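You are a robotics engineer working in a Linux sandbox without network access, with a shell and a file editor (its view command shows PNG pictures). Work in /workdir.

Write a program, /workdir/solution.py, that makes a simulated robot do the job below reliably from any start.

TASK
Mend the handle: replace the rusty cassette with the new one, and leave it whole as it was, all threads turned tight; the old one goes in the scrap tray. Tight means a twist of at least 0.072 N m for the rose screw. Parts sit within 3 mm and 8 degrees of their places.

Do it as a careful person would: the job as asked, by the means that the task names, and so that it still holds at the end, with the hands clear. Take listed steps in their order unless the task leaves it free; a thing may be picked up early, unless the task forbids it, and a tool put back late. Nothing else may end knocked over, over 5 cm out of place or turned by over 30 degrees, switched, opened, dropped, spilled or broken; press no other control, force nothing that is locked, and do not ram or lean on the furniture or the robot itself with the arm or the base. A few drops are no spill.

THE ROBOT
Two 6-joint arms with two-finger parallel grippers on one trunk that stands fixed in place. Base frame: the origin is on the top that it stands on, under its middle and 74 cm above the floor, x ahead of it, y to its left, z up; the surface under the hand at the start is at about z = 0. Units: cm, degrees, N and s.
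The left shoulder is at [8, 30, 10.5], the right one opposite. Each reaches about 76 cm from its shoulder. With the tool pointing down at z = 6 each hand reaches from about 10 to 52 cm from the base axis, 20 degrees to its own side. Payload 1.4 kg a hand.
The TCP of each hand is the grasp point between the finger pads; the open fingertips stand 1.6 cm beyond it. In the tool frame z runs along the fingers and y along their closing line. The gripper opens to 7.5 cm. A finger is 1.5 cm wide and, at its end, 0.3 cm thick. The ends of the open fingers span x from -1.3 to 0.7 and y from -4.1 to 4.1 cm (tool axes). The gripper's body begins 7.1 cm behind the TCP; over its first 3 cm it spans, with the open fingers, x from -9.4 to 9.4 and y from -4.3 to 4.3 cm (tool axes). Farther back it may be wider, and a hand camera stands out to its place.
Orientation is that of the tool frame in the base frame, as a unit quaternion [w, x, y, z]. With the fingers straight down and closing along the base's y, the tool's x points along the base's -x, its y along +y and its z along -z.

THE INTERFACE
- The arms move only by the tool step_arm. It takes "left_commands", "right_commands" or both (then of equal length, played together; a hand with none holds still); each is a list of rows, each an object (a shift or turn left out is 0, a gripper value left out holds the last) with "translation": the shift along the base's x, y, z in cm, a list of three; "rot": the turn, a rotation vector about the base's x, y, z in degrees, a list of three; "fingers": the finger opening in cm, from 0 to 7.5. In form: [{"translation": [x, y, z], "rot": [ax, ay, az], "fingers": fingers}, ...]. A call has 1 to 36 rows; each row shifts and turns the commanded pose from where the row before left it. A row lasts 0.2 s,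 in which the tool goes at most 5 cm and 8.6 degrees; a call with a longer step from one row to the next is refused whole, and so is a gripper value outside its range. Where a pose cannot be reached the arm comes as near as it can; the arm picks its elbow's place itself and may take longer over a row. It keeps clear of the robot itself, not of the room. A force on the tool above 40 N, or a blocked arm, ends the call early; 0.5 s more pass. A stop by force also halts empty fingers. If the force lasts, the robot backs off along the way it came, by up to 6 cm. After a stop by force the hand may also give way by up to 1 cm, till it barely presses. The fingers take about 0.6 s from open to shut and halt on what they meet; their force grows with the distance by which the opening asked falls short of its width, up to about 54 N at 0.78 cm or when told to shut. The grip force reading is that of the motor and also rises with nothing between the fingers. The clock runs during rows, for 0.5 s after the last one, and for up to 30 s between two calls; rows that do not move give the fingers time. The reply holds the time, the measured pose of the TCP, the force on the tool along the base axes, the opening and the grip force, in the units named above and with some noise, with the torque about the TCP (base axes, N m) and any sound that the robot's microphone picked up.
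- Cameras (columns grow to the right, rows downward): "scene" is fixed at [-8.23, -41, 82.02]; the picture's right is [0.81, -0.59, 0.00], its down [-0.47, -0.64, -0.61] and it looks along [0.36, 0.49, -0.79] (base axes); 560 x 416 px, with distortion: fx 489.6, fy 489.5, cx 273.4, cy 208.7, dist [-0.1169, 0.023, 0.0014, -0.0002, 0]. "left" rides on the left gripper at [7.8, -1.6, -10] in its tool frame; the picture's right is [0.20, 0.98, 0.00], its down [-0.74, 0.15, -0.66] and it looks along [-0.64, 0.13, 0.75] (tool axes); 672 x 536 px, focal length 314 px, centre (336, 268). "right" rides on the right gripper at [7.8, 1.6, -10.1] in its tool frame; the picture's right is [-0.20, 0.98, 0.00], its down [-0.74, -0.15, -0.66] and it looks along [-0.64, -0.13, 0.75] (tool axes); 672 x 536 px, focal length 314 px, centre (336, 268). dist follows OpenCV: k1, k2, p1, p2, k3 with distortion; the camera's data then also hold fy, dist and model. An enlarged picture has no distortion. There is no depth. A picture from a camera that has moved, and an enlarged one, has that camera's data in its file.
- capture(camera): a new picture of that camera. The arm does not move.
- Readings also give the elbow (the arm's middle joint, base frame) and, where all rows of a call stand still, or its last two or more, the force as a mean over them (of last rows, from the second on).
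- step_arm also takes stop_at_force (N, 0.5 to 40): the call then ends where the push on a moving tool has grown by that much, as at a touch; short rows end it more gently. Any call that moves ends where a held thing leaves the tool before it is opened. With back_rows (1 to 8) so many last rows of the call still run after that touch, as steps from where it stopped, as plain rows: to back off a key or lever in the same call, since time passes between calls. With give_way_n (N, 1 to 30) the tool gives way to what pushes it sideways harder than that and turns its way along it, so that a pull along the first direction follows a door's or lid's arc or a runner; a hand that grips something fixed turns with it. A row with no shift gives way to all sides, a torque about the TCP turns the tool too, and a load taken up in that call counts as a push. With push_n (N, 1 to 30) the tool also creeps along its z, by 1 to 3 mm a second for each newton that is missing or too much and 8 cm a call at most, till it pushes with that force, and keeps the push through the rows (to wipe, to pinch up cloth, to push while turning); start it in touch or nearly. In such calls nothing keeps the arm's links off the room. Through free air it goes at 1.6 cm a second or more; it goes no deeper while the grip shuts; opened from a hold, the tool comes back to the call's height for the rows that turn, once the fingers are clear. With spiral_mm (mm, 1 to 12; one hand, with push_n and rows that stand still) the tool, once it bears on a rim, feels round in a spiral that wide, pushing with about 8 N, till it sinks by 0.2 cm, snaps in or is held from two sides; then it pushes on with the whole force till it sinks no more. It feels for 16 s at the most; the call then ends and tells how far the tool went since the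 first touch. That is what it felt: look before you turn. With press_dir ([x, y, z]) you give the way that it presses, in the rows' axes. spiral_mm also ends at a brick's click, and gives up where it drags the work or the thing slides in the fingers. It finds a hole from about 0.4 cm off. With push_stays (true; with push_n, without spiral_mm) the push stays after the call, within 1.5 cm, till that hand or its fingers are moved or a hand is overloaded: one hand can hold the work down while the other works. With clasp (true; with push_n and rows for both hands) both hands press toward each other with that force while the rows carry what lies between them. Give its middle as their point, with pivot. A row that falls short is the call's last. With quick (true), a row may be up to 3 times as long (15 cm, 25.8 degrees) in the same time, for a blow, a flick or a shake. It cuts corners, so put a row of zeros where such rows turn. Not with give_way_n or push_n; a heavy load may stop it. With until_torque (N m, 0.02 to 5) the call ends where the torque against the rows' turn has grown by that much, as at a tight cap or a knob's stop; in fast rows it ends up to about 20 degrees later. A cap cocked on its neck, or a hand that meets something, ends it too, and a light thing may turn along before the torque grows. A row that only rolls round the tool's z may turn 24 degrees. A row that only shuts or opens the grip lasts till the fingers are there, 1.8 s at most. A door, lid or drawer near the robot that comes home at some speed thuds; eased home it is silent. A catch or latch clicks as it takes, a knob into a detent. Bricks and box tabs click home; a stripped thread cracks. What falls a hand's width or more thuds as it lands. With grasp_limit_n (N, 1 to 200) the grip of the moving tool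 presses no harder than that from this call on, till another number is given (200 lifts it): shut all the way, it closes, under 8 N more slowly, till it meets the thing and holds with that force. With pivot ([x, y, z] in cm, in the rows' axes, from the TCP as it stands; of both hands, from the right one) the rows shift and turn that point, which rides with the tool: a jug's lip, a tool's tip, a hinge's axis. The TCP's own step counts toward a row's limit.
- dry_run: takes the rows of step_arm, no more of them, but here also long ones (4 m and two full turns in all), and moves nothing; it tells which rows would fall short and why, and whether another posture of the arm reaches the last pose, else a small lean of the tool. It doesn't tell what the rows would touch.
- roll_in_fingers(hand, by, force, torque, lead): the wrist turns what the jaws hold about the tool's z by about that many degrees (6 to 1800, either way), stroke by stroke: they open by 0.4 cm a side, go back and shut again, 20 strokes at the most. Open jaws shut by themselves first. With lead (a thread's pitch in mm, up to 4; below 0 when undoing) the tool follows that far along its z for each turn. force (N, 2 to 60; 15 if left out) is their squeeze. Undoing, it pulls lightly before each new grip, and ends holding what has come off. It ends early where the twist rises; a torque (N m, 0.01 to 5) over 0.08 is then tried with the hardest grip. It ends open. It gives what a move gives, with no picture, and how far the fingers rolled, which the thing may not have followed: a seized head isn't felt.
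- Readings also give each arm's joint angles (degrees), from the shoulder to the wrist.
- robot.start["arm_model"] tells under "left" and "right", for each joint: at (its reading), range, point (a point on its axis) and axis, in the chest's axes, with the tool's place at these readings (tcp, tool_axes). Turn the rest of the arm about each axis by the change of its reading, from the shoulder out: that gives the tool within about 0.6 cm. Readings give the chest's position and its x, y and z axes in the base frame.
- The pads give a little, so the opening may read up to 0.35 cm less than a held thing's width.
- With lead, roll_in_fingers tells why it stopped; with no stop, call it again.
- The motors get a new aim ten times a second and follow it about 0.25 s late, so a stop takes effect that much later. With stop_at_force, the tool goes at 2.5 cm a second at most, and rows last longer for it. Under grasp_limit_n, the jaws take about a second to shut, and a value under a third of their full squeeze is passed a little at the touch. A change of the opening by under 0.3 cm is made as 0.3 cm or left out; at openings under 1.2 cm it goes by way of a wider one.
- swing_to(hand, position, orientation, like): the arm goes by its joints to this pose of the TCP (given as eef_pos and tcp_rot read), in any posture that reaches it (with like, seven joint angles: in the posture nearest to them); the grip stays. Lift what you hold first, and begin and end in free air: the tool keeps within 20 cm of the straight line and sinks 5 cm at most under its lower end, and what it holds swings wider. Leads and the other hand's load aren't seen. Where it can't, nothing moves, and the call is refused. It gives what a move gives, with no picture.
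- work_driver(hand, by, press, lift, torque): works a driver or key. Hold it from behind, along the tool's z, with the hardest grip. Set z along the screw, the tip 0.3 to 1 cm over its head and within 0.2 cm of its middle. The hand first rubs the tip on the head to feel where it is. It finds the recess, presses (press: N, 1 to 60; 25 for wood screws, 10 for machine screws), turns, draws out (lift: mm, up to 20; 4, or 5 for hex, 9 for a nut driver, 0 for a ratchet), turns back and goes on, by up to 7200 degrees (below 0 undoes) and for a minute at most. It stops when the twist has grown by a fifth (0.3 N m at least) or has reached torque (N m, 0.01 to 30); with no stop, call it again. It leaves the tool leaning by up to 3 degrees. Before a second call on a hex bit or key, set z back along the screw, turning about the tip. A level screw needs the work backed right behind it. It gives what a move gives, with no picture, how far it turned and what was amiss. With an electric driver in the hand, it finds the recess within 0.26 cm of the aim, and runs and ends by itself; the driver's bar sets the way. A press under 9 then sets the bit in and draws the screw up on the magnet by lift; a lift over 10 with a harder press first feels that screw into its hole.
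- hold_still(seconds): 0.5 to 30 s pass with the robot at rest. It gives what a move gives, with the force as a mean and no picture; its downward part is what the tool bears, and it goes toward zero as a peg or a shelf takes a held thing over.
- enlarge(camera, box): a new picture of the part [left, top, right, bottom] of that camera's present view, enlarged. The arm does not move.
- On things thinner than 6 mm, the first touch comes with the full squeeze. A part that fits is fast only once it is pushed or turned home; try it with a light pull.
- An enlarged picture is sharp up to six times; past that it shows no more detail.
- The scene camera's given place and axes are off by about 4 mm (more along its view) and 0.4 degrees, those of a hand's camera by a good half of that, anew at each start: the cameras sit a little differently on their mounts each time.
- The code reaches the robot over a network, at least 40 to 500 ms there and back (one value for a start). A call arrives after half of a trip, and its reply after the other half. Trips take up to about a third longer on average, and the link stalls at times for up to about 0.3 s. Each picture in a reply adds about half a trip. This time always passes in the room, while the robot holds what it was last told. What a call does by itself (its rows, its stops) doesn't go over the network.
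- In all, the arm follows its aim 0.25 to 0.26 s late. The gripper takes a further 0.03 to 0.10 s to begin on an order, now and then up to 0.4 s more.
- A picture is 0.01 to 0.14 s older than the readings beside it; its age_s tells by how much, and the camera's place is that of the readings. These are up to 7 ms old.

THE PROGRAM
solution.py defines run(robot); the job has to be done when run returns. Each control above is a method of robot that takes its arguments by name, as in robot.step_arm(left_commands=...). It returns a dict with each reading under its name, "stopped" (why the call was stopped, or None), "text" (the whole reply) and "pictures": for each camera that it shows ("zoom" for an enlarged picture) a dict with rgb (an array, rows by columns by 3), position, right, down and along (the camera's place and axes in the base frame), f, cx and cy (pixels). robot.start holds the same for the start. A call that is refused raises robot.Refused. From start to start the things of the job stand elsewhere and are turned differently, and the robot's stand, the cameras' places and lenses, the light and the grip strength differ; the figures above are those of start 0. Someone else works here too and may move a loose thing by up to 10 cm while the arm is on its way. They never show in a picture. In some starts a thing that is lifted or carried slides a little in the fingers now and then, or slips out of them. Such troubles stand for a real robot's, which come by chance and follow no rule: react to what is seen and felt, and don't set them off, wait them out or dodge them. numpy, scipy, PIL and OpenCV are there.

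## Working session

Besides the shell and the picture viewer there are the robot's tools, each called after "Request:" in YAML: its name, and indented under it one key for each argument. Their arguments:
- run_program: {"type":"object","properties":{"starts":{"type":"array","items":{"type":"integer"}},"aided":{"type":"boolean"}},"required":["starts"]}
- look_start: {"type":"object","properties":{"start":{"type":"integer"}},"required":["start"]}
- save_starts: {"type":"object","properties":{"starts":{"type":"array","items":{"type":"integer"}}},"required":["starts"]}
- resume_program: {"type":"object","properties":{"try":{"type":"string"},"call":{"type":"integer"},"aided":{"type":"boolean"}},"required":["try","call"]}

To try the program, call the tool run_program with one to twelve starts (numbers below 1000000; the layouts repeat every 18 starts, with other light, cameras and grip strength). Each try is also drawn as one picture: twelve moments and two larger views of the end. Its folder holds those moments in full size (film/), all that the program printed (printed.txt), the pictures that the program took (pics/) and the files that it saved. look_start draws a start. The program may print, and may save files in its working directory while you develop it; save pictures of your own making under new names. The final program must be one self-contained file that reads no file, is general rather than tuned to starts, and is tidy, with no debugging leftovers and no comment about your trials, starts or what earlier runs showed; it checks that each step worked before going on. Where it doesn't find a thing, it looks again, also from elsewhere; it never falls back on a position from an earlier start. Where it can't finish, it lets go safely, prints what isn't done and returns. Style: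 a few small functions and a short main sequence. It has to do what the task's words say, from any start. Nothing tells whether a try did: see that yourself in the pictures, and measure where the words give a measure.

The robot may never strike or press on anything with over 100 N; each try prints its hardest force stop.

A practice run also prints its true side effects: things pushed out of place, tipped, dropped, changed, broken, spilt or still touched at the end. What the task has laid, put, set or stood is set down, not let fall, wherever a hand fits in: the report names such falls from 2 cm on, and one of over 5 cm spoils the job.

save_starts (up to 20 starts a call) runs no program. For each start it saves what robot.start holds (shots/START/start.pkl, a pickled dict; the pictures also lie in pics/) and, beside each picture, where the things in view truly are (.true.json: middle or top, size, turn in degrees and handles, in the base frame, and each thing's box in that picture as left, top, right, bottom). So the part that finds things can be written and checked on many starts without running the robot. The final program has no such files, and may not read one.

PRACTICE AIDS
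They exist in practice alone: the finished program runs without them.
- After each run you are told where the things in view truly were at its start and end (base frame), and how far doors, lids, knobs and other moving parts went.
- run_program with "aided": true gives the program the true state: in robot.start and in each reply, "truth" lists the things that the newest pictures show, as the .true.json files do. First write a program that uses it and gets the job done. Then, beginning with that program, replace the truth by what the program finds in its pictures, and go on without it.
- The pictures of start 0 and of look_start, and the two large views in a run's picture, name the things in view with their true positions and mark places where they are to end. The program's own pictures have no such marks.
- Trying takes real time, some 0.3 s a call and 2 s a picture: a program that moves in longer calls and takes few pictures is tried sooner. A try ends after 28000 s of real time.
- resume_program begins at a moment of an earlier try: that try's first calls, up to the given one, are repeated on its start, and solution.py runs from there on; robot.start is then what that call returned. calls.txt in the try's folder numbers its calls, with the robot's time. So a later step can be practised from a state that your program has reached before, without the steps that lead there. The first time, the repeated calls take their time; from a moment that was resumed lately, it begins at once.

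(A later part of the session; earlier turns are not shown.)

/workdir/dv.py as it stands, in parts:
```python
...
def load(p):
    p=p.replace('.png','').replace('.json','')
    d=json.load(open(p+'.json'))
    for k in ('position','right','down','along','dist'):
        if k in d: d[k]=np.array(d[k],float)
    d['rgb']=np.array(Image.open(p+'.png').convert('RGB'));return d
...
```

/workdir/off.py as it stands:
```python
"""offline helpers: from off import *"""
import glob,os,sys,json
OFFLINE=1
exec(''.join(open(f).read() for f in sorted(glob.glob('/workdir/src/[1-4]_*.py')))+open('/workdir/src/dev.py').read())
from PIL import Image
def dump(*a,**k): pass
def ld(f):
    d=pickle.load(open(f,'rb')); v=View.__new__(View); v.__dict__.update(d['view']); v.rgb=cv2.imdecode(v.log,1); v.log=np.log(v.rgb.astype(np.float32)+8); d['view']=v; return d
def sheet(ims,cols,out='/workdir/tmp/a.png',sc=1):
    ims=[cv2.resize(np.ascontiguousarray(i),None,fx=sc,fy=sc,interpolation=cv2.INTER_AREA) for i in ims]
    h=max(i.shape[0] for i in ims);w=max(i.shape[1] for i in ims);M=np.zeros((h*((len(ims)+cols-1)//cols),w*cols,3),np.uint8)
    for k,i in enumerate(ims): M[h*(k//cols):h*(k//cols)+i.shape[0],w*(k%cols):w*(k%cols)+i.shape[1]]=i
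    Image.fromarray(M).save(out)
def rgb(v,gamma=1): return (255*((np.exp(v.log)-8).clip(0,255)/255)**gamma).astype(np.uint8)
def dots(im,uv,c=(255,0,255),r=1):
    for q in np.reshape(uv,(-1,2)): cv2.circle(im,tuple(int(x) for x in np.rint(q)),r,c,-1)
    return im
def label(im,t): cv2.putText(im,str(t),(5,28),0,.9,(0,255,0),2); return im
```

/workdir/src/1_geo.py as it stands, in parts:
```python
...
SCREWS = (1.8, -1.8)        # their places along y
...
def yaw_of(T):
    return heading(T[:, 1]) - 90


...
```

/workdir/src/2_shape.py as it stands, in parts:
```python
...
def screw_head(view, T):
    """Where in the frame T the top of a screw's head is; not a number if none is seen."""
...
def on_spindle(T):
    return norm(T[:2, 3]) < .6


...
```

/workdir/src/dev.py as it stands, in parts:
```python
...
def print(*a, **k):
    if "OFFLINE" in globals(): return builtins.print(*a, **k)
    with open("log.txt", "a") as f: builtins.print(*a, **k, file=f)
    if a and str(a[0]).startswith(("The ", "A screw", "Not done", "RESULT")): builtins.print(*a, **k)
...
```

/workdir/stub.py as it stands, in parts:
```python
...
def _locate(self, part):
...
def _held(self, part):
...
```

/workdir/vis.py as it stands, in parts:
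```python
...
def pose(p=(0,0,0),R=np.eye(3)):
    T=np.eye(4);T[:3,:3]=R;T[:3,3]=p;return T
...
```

```bash
cd /workdir; cat > ins4.py <<'F'
import sys,glob,re
for d in sorted(glob.glob(f'runs/{sys.argv[1]}_*')):
    print(d[5:]); own=turn=drop='';n=0
    for l in open(d+'/log.txt'):
        if l.startswith('   own'): own=re.sub(r'\s+',' ',l[7:-1])
        if l.startswith('   turn'): turn=re.sub(r'\s+',' ',re.search(r'read (\[.*?\])',l)[1]+re.search(r'turn (\[.*?\])',l)[1])
        if l.startswith('drop'):
            t=eval(l[15:l.rindex(')]')+2]); drop=' '.join(f'{x[1]}/{x[2]}' for x in t[1:])+f' c{(t[0][3]+180)%180-90:.0f} p{(t[1][3]+180)%180-90:.0f}'
        if l.startswith('truly') and own:
            t=eval(l[15:l.rindex(')]')+2]); s=t[2:]
            r='ok' if len(s)==2 and all(x[1]==0 and x[2]==3.3 for x in s) else ' '.join(f'{x[1]}/{x[2]}@{x[0][0]},{x[0][1]}' for x in s if x[1])+(' LOST' if len(s)<2 else '')
            print('  ',own,turn,drop,'->',r); own=''
            if len(s)<2 or max(x[1] for x in s)>60: break
F
python3 ins4.py 054
```

```text
054_start200
   [0.06 0.03] [0.03 0. ] [-0.01 0.12 0.06][ 0. -0.46 -0.09] 2/5.5 2/3.9 2/3.9 c0 p1 -> ok
   [-0.13 -0.02] [-0.07 -0.02] [-0. 0.1 0.21][0.23 0.22 0. ] 3/5.5 3/4.0 3/3.9 c-1 p-1 -> 12/3.4@-0.1,-1.8
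   [0.03 0. ] [ 0.08 -0.01] [ 0.05 -0.08 0.02][-0.27 0.03 0.02] 2/5.5 2/3.9 2/3.9 c-1 p-1 -> ok
   [-0.05 0.01] [-0.04 0.03] [ 0. -0.02 0.22][ 0.14 -0.08 -0.04] 1/5.7 1/4.0 1/4.1 c-1 p0 -> 10/3.2@0.2,1.8
   [-0.13 -0.01] [-0.07 -0.02] [ 0.03 -0.05 0.09][-0.14 -0. -0. ] 3/5.5 3/3.9 3/3.9 c0 p-1 -> ok
   [-0.04 -0.01] [-0.02 0. ] [-0. 0.03 0.11][-0.09 0.24 0.01] 1/5.6 1/4.0 1/4.0 c0 p0 -> ok
   [-0.09 0.01] [-0.06 0.02] [ 0.09 -0.02 -0.03][-0.04 0.38 0.27] 2/5.4 2/3.8 2/3.8 c0 p0 -> ok
054_start201
   [-0. -0.02] [-0.03 -0.07] [0.09 0.02 0.08][-0.09 0.11 -0.06] 1/5.6 1/4.0 1/4.0 c0 p0 -> ok
   [ 0.01 -0.02] [-0.03 -0.01] [ 0.06 -0.01 0.03][-0.02 0.19 -0.31] 1/5.6 1/3.9 1/3.9 c1 p1 -> ok
   [0.02 0.06] [0.02 0.08] [-0.06 -0.04 -0.05][ 0.05 0.18 -0. ] 2/5.4 2/3.7 2/3.9 c1 p0 -> 10/3.2@0.2,1.8
   [ 0.18 -0.06] [-0.08 0.08] [0.03 0. 0.03][-0.04 -0.04 -0.41] 1/5.5 1/3.8 1/3.8 c1 p4 -> ok
   [ 0.09 -0.02] [-0.14 -0.01] [0.05 0.04 0.07][-0.06 0.17 -0.12] 0/5.5 0/3.8 0/3.8 c1 p4 -> ok
054_start202
   [-0.01 -0.07] [-0. -0.11] [0.09 0.03 0.14][-0.14 -0.03 -0.12] 2/5.6 2/4.0 2/3.9 c0 p0 -> 84/3.1@2.2,-3.0
054_start203
   [0.02 0.01] [ 0.07 -0.07] [ 0.04 -0.09 0.06][-0.07 0.02 -0.08] 1/5.6 1/4.0 1/4.0 c0 p-1 -> 13/3.4@-0.1,-1.9
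   [0.07 0.01] [0.12 0.13] [0.01 0.01 0.2 ][ 0.05 -0.09 0.1 ] 3/5.6 3/4.0 3/4.1 c0 p-1 -> 14/3.3@-0.2,1.9
   [-0.23 0.1 ] [-0.06 -0.02] [-0.04 0.05 0.04][-0.17 0.14 0.11] 3/5.5 3/3.9 3/3.9 c0 p-3 -> ok
   [0.03 0.01] [-0.02 0.01] [-0.01 0.01 0.04][-0.08 0.15 -0.22] 0/5.6 0/3.9 0/3.9 c0 p1 -> ok
   [0.02 0.03] [-0.03 0.03] [-0.03 0.08 0.09][-0.08 0.18 -0.15] 1/5.7 1/4.0 1/4.0 c0 p1 -> ok
   [0.08 0. ] [-0.12 -0.01] [-0.01 0.06 0.09][-0.18 0.2 -0.08] 0/5.6 0/3.9 0/3.9 c0 p0 -> ok
   [-0. -0.03] [-0. -0.02] [-0.07 0.03 -0.04][-0.11 0.18 -0.13] 1/5.5 1/3.9 1/3.8 c0 p0 -> ok
054_start204
   [-0.02 0.03] [-0.03 -0.03] [-0.02 0.09 0.08][ 0.05 -0.21 -0.05] 1/5.5 1/3.8 1/3.8 c0 p0 -> ok
   [-0.07 -0.03] [-0.07 -0.02] [-0.04 0.05 0.07][-0.31 0.47 0.11] 2/5.5 2/3.9 2/3.9 c0 p0 -> ok
   [-0.03 -0.02] [-0.03 -0.01] [ 0.07 0.02 -0.04][ 0.04 0.1 -0.25] 1/5.5 1/3.9 1/3.8 c0 p0 -> ok
   [-0.03 -0.02] [0.07 0. ] [0.04 0.04 0.05][ 0.04 -0.27 0.29] 1/5.6 1/4.0 1/3.9 c0 p-2 -> ok
   [-0.01 -0.07] [-0.01 -0.06] [ 0.03 -0.01 -0.01][-0.09 0.3 0.24] 2/5.5 2/4.0 2/3.8 c0 p0 -> 15/3.4@-0.1,-1.8
   [-0.03 0.04] [-0.22 -0.05] [0. 0.1 0.08][ 0.07 -0.11 -0.22] 3/5.5 3/3.9 3/3.9 c0 p3 -> 11/3.4@0.2,1.8 84/-0.4@14.0,1.0
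054_start205
   [-0.08 0.05] [-0.1 0.03] [0.02 0.03 0.07][-0.13 -0.4 -0.27] 3/5.3 3/3.8 3/3.8 c0 p0 -> 10/3.2@-0.2,-1.7
   [ 0.27 -0.12] [ 0.07 -0.03] [-0. 0.08 0.11][-0.26 0.14 0.47] 4/5.4 4/4.0 4/3.8 c0 p3 -> 16/3.3@0.2,-1.8 44/4.4@-0.8,1.9
   [-0.28 0.12] [nan nan] [0.03 0.04 0.13][ 0.25 -0.09 -0.1 ] 0/5.7 0/4.0 46/5.5 c1 p0 -> 44/4.3@-0.6,2.1
   [-0.04 0.03] [nan nan] [-0.04 0.08 0.03][ 0. 0.13 -0.04] 0/5.6 0/3.9 43/5.4 c1 p0 -> 38/4.2@-0.5,2.1
054_start206
   [-0.04 0.07] [-0.03 0.08] [-0.01 0.05 -0.01][ 0.28 0.4 -0.05] 2/5.4 2/3.7 2/3.8 c0 p0 -> ok
   [ 0.02 -0.06] [-0.05 -0.07] [0.06 0.01 0.07][-0.06 0.17 -0.03] 2/5.6 2/4.0 2/3.9 c0 p2 -> ok
   [0.03 0.02] [-0.04 0.03] [-0.06 0.07 0.16][-0.13 0.02 -0.47] 1/5.7 1/4.0 1/4.1 c0 p1 -> ok
   [-0.02 0.03] [-0.07 0.03] [-0.1 0.02 -0.04][ 0.05 0.3 -0.18] 2/5.5 2/3.8 2/3.9 c0 p1 -> ok
   [-0.07 -0.07] [-0.07 -0.04] [-0.01 0.03 0.08][-0.06 -0.11 0.11] 2/5.5 2/4.0 2/3.9 c0 p0 -> 13/3.3@0.2,-1.7
   [-0.12 0.01] [ 0.18 -0.02] [-0.01 0.02 0.06][ 0.03 0.07 -0.03] 1/5.7 1/4.0 1/4.0 c-1 p-4 -> ok
054_start207
   [-0.06 0.04] [-0.06 0.02] [0.02 0. 0.08][ 0.07 0.06 -0.09] 2/5.6 2/4.0 2/4.0 c0 p0 -> ok
   [-0.01 0.03] [-0.01 0.03] [ 0.06 -0.04 0.17][-0.23 0.17 -0.05] 1/5.6 1/3.9 1/4.0 c0 p0 -> ok
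   [ 0.07 -0.01] [ 0.04 -0.02] [-0.03 0.07 -0.05][-0.17 0.13 -0.17] 2/5.5 2/3.8 2/3.8 c0 p1 -> ok
   [-0.25 0.03] [0.24 0.03] [ 0.09 -0.08 0.13][-0.4 0.35 0.12] 1/5.6 1/3.9 1/4.0 c0 p-4 -> 14/3.4@0.1,-1.7
   [-0.23 0. ] [0.07 0. ] [0.05 0.02 0.04][ 0.16 0.05 -0.19] 2/5.4 2/3.8 2/3.8 c-1 p-3 -> 15/3.4@-0.1,-1.9
   [0.28 0.08] [0.06 0.02] [0.01 0.04 0.25][-0.02 0.06 0.05] 3/5.7 3/4.1 3/4.1 c0 p3 -> 14/3.3@0.2,1.8
   [-0.06 0.03] [-0.25 0.03] [0.02 0.01 0.2 ][ 0.15 0.16 -0.33] 3/5.5 3/3.9 3/4.0 c0 p3 -> 13/3.4@0.1,-1.9
   [-0.24 0.08] [0.1 0.03] [ 0.05 -0.02 0. ][-0.3 0.17 0.14] 2/5.3 2/3.7 2/3.8 c0 p-4 -> ok
   [0.02 0.06] [-0.01 0. ] [0.03 0.01 0.14][ 0.06 0.09 -0.23] 1/5.7 1/4.0 1/4.0 c0 p0 -> 9/3.2@0.2,-1.7
   [-0.23 -0.12] [0.06 0.03] [ 0.11 -0.03 0.02][ 0.15 -0.1 0.01] 2/5.5 2/3.9 2/3.8 c0 p-4 -> 14/3.3@-0.2,-1.9
   [ 0.27 -0.02] [ 0.09 -0.01] [-0.02 0.1 0.1 ][-0.11 0.35 0.32] 3/5.4 3/3.9 3/3.8 c0 p3 -> 16/3.3@0.2,-1.7 18/3.3@-0.2,1.8
   [-0.23 -0.04] [ 0.27 -0.01] [0.04 0.07 0.12][-0.03 0.05 -0.1 ] 0/5.7 0/4.0 1/4.0 c-1 p0 -> 16/3.4@-0.1,-1.9 15/3.3@0.1,1.9
   [ 0.25 -0.07] [-0.2 -0.11] [0.05 0.03 0.08][-0.22 -0.15 0.06] 3/5.4 3/3.9 3/3.7 c-1 p4 -> ok
054_start208
   [-0.01 -0.02] [-0. -0.07] [ 0.04 -0. 0.05][ 0.15 -0.27 0.05] 1/5.5 1/3.9 1/3.8 c0 p0 -> ok
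   [0.04 0.06] [0.02 0.06] [ 0.02 -0.01 -0.04][-0.29 0.42 -0.18] 2/5.4 2/3.8 2/3.9 c0 p1 -> 16/3.3@0.2,-1.8
   [0.02 0.12] [-0.03 -0.01] [0.09 0.06 0.05][ 0.13 -0.05 -0.34] 2/5.5 2/3.8 2/3.9 c-1 p1 -> ok
   [-0.05 0.01] [0.11 0.02] [ 0.02 -0.07 0.15][-0.38 0.51 -0.07] 1/5.6 1/4.0 1/4.0 c-3 p-3 -> ok
   [0.07 0.01] [0.01 0.03] [-0.03 0.04 0.09][ 0.14 0.4 -0.1 ] 1/5.6 1/3.9 1/3.9 c-3 p1 -> ok
   [ 0.03 -0.02] [ 0.02 -0.02] [-0. 0.03 -0.04][-0.37 0.48 -0.2 ] 1/5.4 1/3.8 1/3.7 c-3 p0 -> ok
054_start209
   [-0.03 -0.01] [-0.03 -0.04] [ 0.1 0. -0.1][-0.12 0.26 0.01] 1/5.4 1/3.8 1/3.7 c0 p0 -> ok
   [-0.01 0.03] [-0.01 0.04] [0.01 0.01 0.24][ 0.23 -0.29 0.18] 1/5.6 1/3.9 1/4.0 c0 p0 -> ok
   [-0.08 -0.02] [ 0.05 -0.02] [ 0.11 -0.05 0.08][-0.38 -0.19 -0.1 ] 1/5.6 1/4.0 1/3.9 c0 p-2 -> ok
   [-0.08 -0.01] [0.07 0. ] [ 0.01 -0.02 -0. ][ 0.17 -0.14 0.43] 0/5.6 0/3.9 0/3.9 c0 p-3 -> ok
   [0.05 0.04] [0.01 0.03] [-0.05 0.01 0.09][0.16 0.04 0.01] 1/5.7 1/4.0 1/4.1 c0 p1 -> ok
054_start210
   [-0.02 0.02] [-0.03 -0.05] [-0.03 -0.04 -0.06][ 0.14 -0.07 -0.21] 1/5.5 1/3.8 1/3.8 c0 p0 -> 15/3.4@-0.1,1.8 13/3.3@0.1,-1.8
   [-0.23 0.13] [0.26 0.11] [-0.06 0.05 0.13][ 0.35 0.11 -0.08] 3/5.5 3/3.8 3/4.0 c0 p-4 -> 15/3.3@-0.1,-1.7
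   [-0.01 -0.02] [-0.18 0.05] [ 0.01 0.02 -0.22][ 0.08 0.15 -0.06] 3/5.2 3/3.6 3/3.6 c0 p3 -> 114/3.4@-3.8,-2.1
054_start211
   [-0.05 0.02] [-0. -0.06] [ 0.06 -0.07 -0. ][-0.09 0.01 0.06] 1/5.5 1/3.9 1/3.8 c0 p-1 -> ok
   [ 0.02 -0.02] [-0.05 -0.03] [ 0. -0.09 0.17][-0.1 0.06 -0.19] 1/5.5 1/3.9 1/3.8 c0 p1 -> 16/3.4@-0.2,-1.9
   [-0.04 0.05] [0.23 0.11] [-0.01 -0.05 0.17][-0.12 0.5 -0.34] 3/5.6 3/4.0 3/4.1 c0 p-4 -> 19/3.3@0.2,1.7
   [ 0.21 -0.1 ] [-0.02 0.04] [ 0.02 -0.06 0.15][ 0.02 -0.1 -0.05] 3/5.5 3/4.0 3/4.0 c0 p4 -> 15/3.3@0.2,1.8
   [ 0.22 -0.01] [-0.02 0.03] [-0.03 0.04 0.12][ 0.1 -0.04 -0.39] 3/5.4 3/3.8 3/3.8 c1 p4 -> 8/3.2@-0.2,1.9 15/3.4@0.1,-1.8
   [0.03 0.01] [ 0.04 -0.02] [-0.05 -0.03 0.17][-0.03 0.14 0.1 ] 1/5.6 1/4.0 1/4.0 c1 p0 -> ok
   [-0.07 -0.01] [-0.01 0. ] [ 0.04 -0.01 -0. ][-0.07 0.08 -0.09] 1/5.5 1/3.9 1/3.9 c1 p-1 -> ok
   [-0.08 0.01] [-0.05 0.02] [-0.03 0.01 0.11][-0.11 0.5 0.05] 2/5.5 2/3.8 2/3.9 c1 p0 -> 8/3.2@0.2,-1.8
   [-0.09 -0.01] [ 0.19 -0.11] [ 0.02 -0.05 -0. ][ 0.09 -0.22 0.09] 2/5.4 2/3.9 2/3.8 c1 p-4 -> 13/3.3@-0.2,-1.9
   [-0.03 0.01] [-0.08 0.04] [-0.05 0.06 0.08][0.19 0.22 0.01] 2/5.5 2/3.8 2/3.9 c1 p1 -> 16/3.3@0.2,1.9
   [ 0.23 -0.02] [0.02 0.02] [ 0.01 -0.04 0.08][ 0.18 -0.17 0.16] 3/5.5 3/3.9 3/3.9 c1 p3 -> 14/3.3@-0.2,1.9 9/3.2@0.2,-1.8
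   [-0.38 -0.1 ] [0.11 0.02] [ 0.05 -0.06 0.09][-0.14 0.08 0.07] 0/5.6 0/3.9 0/3.9 c1 p0 -> ok
   [-0. 0.04] [-0.03 0.06] [-0.07 -0.02 0.11][-0.08 0.21 -0.07] 1/5.6 1/3.9 1/4.0 c1 p0 -> ok
```

```bash
cd /workdir
grep -h -B9 '^   own' runs/054_start200/log.txt | grep 'gripped\|lifted\|see plate\|own' | cut -c1-130 | head -36; cat > t11.py <<'F'
from off import *
for run in sys.argv[1:]:
    print(run)
    for f in sorted(glob.glob(f'{run}/d*_locate.pkl')+glob.glob(f'{run}/d*_held.pkl'))[:60]:
        d=pickle.load(open(f,'rb'))
        if d['part']!='plate' or d['found'] is None: continue
        T=d['found']; d=ld(f); v=d['view']
        seated=on_spindle(T) and T[2,3]<4.8
        o=np.array([screw_head(v,T@pose([0,y,1.7 if seated else 1.2])) for y in SCREWS])[:,:2]
        print('  ',os.path.basename(f),T[:3,3],round(yaw_of(T),1),o.ravel())
F
OMP_NUM_THREADS=1 python3 t11.py runs/054_start200 runs/054_start202 | head -42
```

```text
   see plate [-6.47 14.44  3.69] -45 -> [ 0.07 -0.01 -0.03] [-0.2 -0.  -0.3] 0.92 | err [ 0.  -0.1  0.2] -0 
   gripped 4.87 [0.66 0.34 2.96] [ 0.   -0.07  0.03]
   lifted 4.87 [-0.4 -0.2 -1.4] [-0.06 -0.1   0.15]
   see plate [-0.04  0.03  9.5 ] -0 -> [-0.11 -0.03 -0.  ] [ 0.2  0.1 -0.3] 0.86 | err [ 0.  -0.   0.1] 0 
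   own [0.06 0.03] [0.03 0.  ]
   see plate [ 0.02 -0.02  4.59] -2 -> [ 0.02  0.04 -0.04] [ 0.  -0.   0.5] 0.94 | err [0. 0. 0.] -0 
   gripped 4.87 [-0.41 -0.06  0.16] [-0.02  0.03  0.03]
   lifted 4.87 [ 0.7  0.6 -1.3] [-0.09 -0.08  0.24]
   see plate [0.08 0.03 9.22] -0 -> [ 0.01 -0.01  0.01] [-0.1 -0.3  0.1] 0.87 | err [-0.  0.  0.] -0 
   own [-0.13 -0.02] [-0.07 -0.02]
   see plate [ 0.06 -0.03  4.52] 0 -> [-0.01  0.02  0.01] [0.  0.1 0.1] 0.93 | err [ 0. -0.  0.] 0 
   gripped 4.87 [-0.02 -0.33  0.08] [-0.01  0.07  0.05]
   lifted 4.87 [ 0.5  0.2 -2. ] [ 0.02 -0.01  0.28]
   see plate [0.03 0.02 9.11] -0 -> [-0.02 -0.02  0.04] [-0.1 -0.1  0.4] 0.87 | err [0.  0.  0.1] 0 
   own [0.03 0.  ] [ 0.08 -0.01]
   see plate [0.05 0.07 4.54] 1 -> [-0.   -0.08  0.01] [-0.1  0.  -0.4] 0.93 | err [ 0. -0.  0.] 0 
   gripped 4.87 [0.21 0.28 1.15] [ 0.01 -0.05 -0.  ]
   lifted 4.87 [-0.1 -0.2 -1.6] [ 0.03 -0.21  0.15]
   see plate [ 0.12 -0.04  9.28] 0 -> [ 0.05 -0.03 -0.03] [-0.  -0.3  0. ] 0.88 | err [ 0.1 -0.1  0. ] 0 
   own [-0.05  0.01] [-0.04  0.03]
   see plate [ 0.02 -0.01  4.54] -1 -> [ 0.01 -0.01 -0.01] [0.1 0.1 3.2] 0.89 | err [ 0. -0.  0.] 3 
   gripped 4.87 [0.37 0.16 0.62] [-0.08  0.05 -0.  ]
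   lifted 4.87 [ 0.9  0.1 -0.4] [-0.05 -0.03  0.2 ]
   see plate [0.01 0.04 9.06] 0 -> [-0.03 -0.01  0.05] [-0.1 -0.1 -2.9] 0.87 | err [-0.   0.   0.1] -0 
   own [-0.13 -0.01] [-0.07 -0.02]
   see plate [ 0.04 -0.05  4.47] -1 -> [0.01 0.02 0.06] [-0.  -0.   0.1] 0.92 | err [ 0. -0.  0.] 1 
   gripped 4.87 [-0.09 -0.03 -0.02] [-0.01  0.04  0.02]
   lifted 4.87 [ 0.  -0.9 -1. ] [-0.01  0.04  0.23]
   see plate [-0.01  0.07  9.15] 0 -> [ 0.01 -0.03 -0.03] [-0.9 -0.3 -0.2] 0.87 | err [-0.   0.   0.1] -0 
   own [-0.04 -0.01] [-0.02  0.  ]
   see plate [ 0.04 -0.08  4.55] -0 -> [-0.02  0.04 -0.02] [ 0.1  0.  -0.1] 0.92 | err [ 0. -0.  0.] -0 
   gripped 4.87 [ 0.11  0.19 -0.05] [-0.02  0.02  0.04]
   lifted 4.87 [-0.6  0.  -0.4] [-0.05 -0.    0.05]
   see plate [-0.03 -0.04  9.4 ] -0 -> [ 0.04 -0.    0.02] [-0.1 -0.4 -0.1] 0.85 | err [ 0. -0.  0.] -0 
   own [-0.09  0.01] [-0.06  0.02]
runs/054_start200
   d018_locate.pkl [ 0.   -0.    4.55] -0.2 [ 0.01  0.   -0.01 -0.04]
   d019_held.pkl [-6.3  14.48  6.87] -44.2 [ 0.02  0.02  0.01 -0.03]
   d020_locate.pkl [-6.47 14.44  3.69] -44.8 [ 0.02  0.02 -0.01 -0.02]
   d049_locate.pkl [-6.4  14.43  3.67] -45.1 [ 0.02  0.02 -0.02 -0.02]
   d050_held.pkl [-0.15 -0.    9.5 ] -0.7 [ 0.01  0.03 -0.02  0.01]
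   d054_locate.pkl [ 0.02 -0.02  4.59] -1.7 [-0.08 -0.04  0.02 -0.02]
   d056_locate.pkl [0.04 0.02 4.55] -1.2 [-0.08 -0.03 -0.   -0.02]
   d057_held.pkl [0.09 0.02 9.23] -0.3 [-0.06 -0.02  0.02 -0.02]
   d061_locate.pkl [ 0.04 -0.07  4.53] 3.6 [ 0.07  0.   -0.48  0.03]
   d064_locate.pkl [ 0.06 -0.03  4.52] 0.1 [-0.04  0.   -0.38  0.02]
   d065_locate.pkl [ 0.05 -0.02  4.53] 0.2 [-0.04  0.   -0.38  0.01]
   d066_held.pkl [0.01 0.01 9.15] 0.1 [-0.01 -0.04  0.04 -0.03]
   d070_locate.pkl [0.05 0.07 4.54] 0.6 [-0.04  0.01 -0.06  0.03]
   d072_locate.pkl [ 0.04 -0.01  4.54] 0.1 [-0.05  0.   -0.05  0.03]
   d073_held.pkl [ 0.16 -0.07  9.24] 0.1 [-0.03 -0.02 -0.03 -0.01]
   d077_locate.pkl [ 0.05 -0.02  4.53] -0.9 [ 0.37 -0.07 -0.    0.03]
   d080_locate.pkl [ 0.02 -0.01  4.54] -1.1 [ 0.37 -0.06  0.01  0.03]
   d081_locate.pkl [ 0.03 -0.03  4.52] 2.1 [ 0.46 -0.08 -0.09  0.03]
   d082_held.pkl [-0.02  0.03  9.11] -2.4 [-0.06  0.03 -0.    0.01]
   d086_locate.pkl [ 0.04 -0.05  4.47] -0.6 [-0.07  0.03 -0.03  0.03]
   d088_locate.pkl [ 0.04 -0.02  4.53] -0.5 [-0.07  0.03 -0.03  0.03]
   d089_held.pkl [-0.    0.04  9.13] -0.2 [-0.04 -0.03 -0.02 -0.02]
   d093_locate.pkl [ 0.04 -0.08  4.55] -0.2 [-0.03  0.03 -0.02  0.04]
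   d095_locate.pkl [ 0.03 -0.04  4.53] -0.3 [-0.04  0.03 -0.02  0.04]
   d096_held.pkl [ 0.   -0.04  9.42] -0.3 [-0.04  0.03 -0.03  0.03]
   d100_locate.pkl [-0.01 -0.1   4.54] 1.3 [ 0.04  0.01 -0.03  0.03]
runs/054_start202
   d016_locate.pkl [-0.02  0.01  4.55] 0.5 [ 0.02  0.   -0.03 -0.02]
   d017_held.pkl [-6.36 14.43  7.05] -46.0 [-0.03 -0.02 -0.01 -0.07]
   d018_locate.pkl [-6.46 14.47  3.53] -44.8 [-0.03 -0.03  0.01 -0.1 ]
   d033_locate.pkl [-6.41 14.48  3.52] -45.0 [-0.03 -0.02 -0.   -0.08]
   d034_held.pkl [0.08 0.16 9.35] 0.1 [-0.04 -0.06 -0.03 -0.1 ]
   d038_locate.pkl [0.15 0.11 4.6 ] -1.0 [-0.05 -0.03 -0.68  0.4 ]
   d041_locate.pkl [-0.04  0.03  4.55] -1.3 [-0.04 -0.02 -0.39  0.48]
   d042_locate.pkl [ 0.01 -0.01  4.54] -1.1 [-0.05 -0.05 -0.38 -0.12]
   d043_held.pkl [ 0.1  -0.14  9.27] -0.4 [-0.06  0.03   nan   nan]
   d047_locate.pkl [-0.04 -0.02  4.56] -2.1 [ 0.28  0.33 -0.35 -0.12]
   d050_locate.pkl [0.02 0.01 4.49] -1.6 [ 0.3   0.35 -0.38 -0.27]
   d051_locate.pkl [-0.02 -0.05  4.53] -1.7 [ 0.3   0.33 -0.38 -0.12]
   d052_held.pkl [ 0.03 -0.04  9.32] 1.2 [0.22 0.07  nan  nan]
   d056_locate.pkl [-0.1  -0.06  4.6 ] -0.5 [-0.    0.01 -0.38 -0.11]
```

```bash
cd /workdir; wc -l src/*.py; cat build.sh
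```

```text
  106 src/1_geo.py
  151 src/2_see.py
  261 src/2_shape.py
  275 src/3_hand.py
  569 src/4_job.py
   73 src/dev.py
    8 src/dev_end.py
 1443 total
if [ "$1" = final ]; then cat src/[1-4]_*.py | grep -v '#DEV$' > solution.py; else cat src/[1-4]_*.py src/dev.py $@ src/dev_end.py > solution.py; fi
python3 -m py_compile solution.py
```

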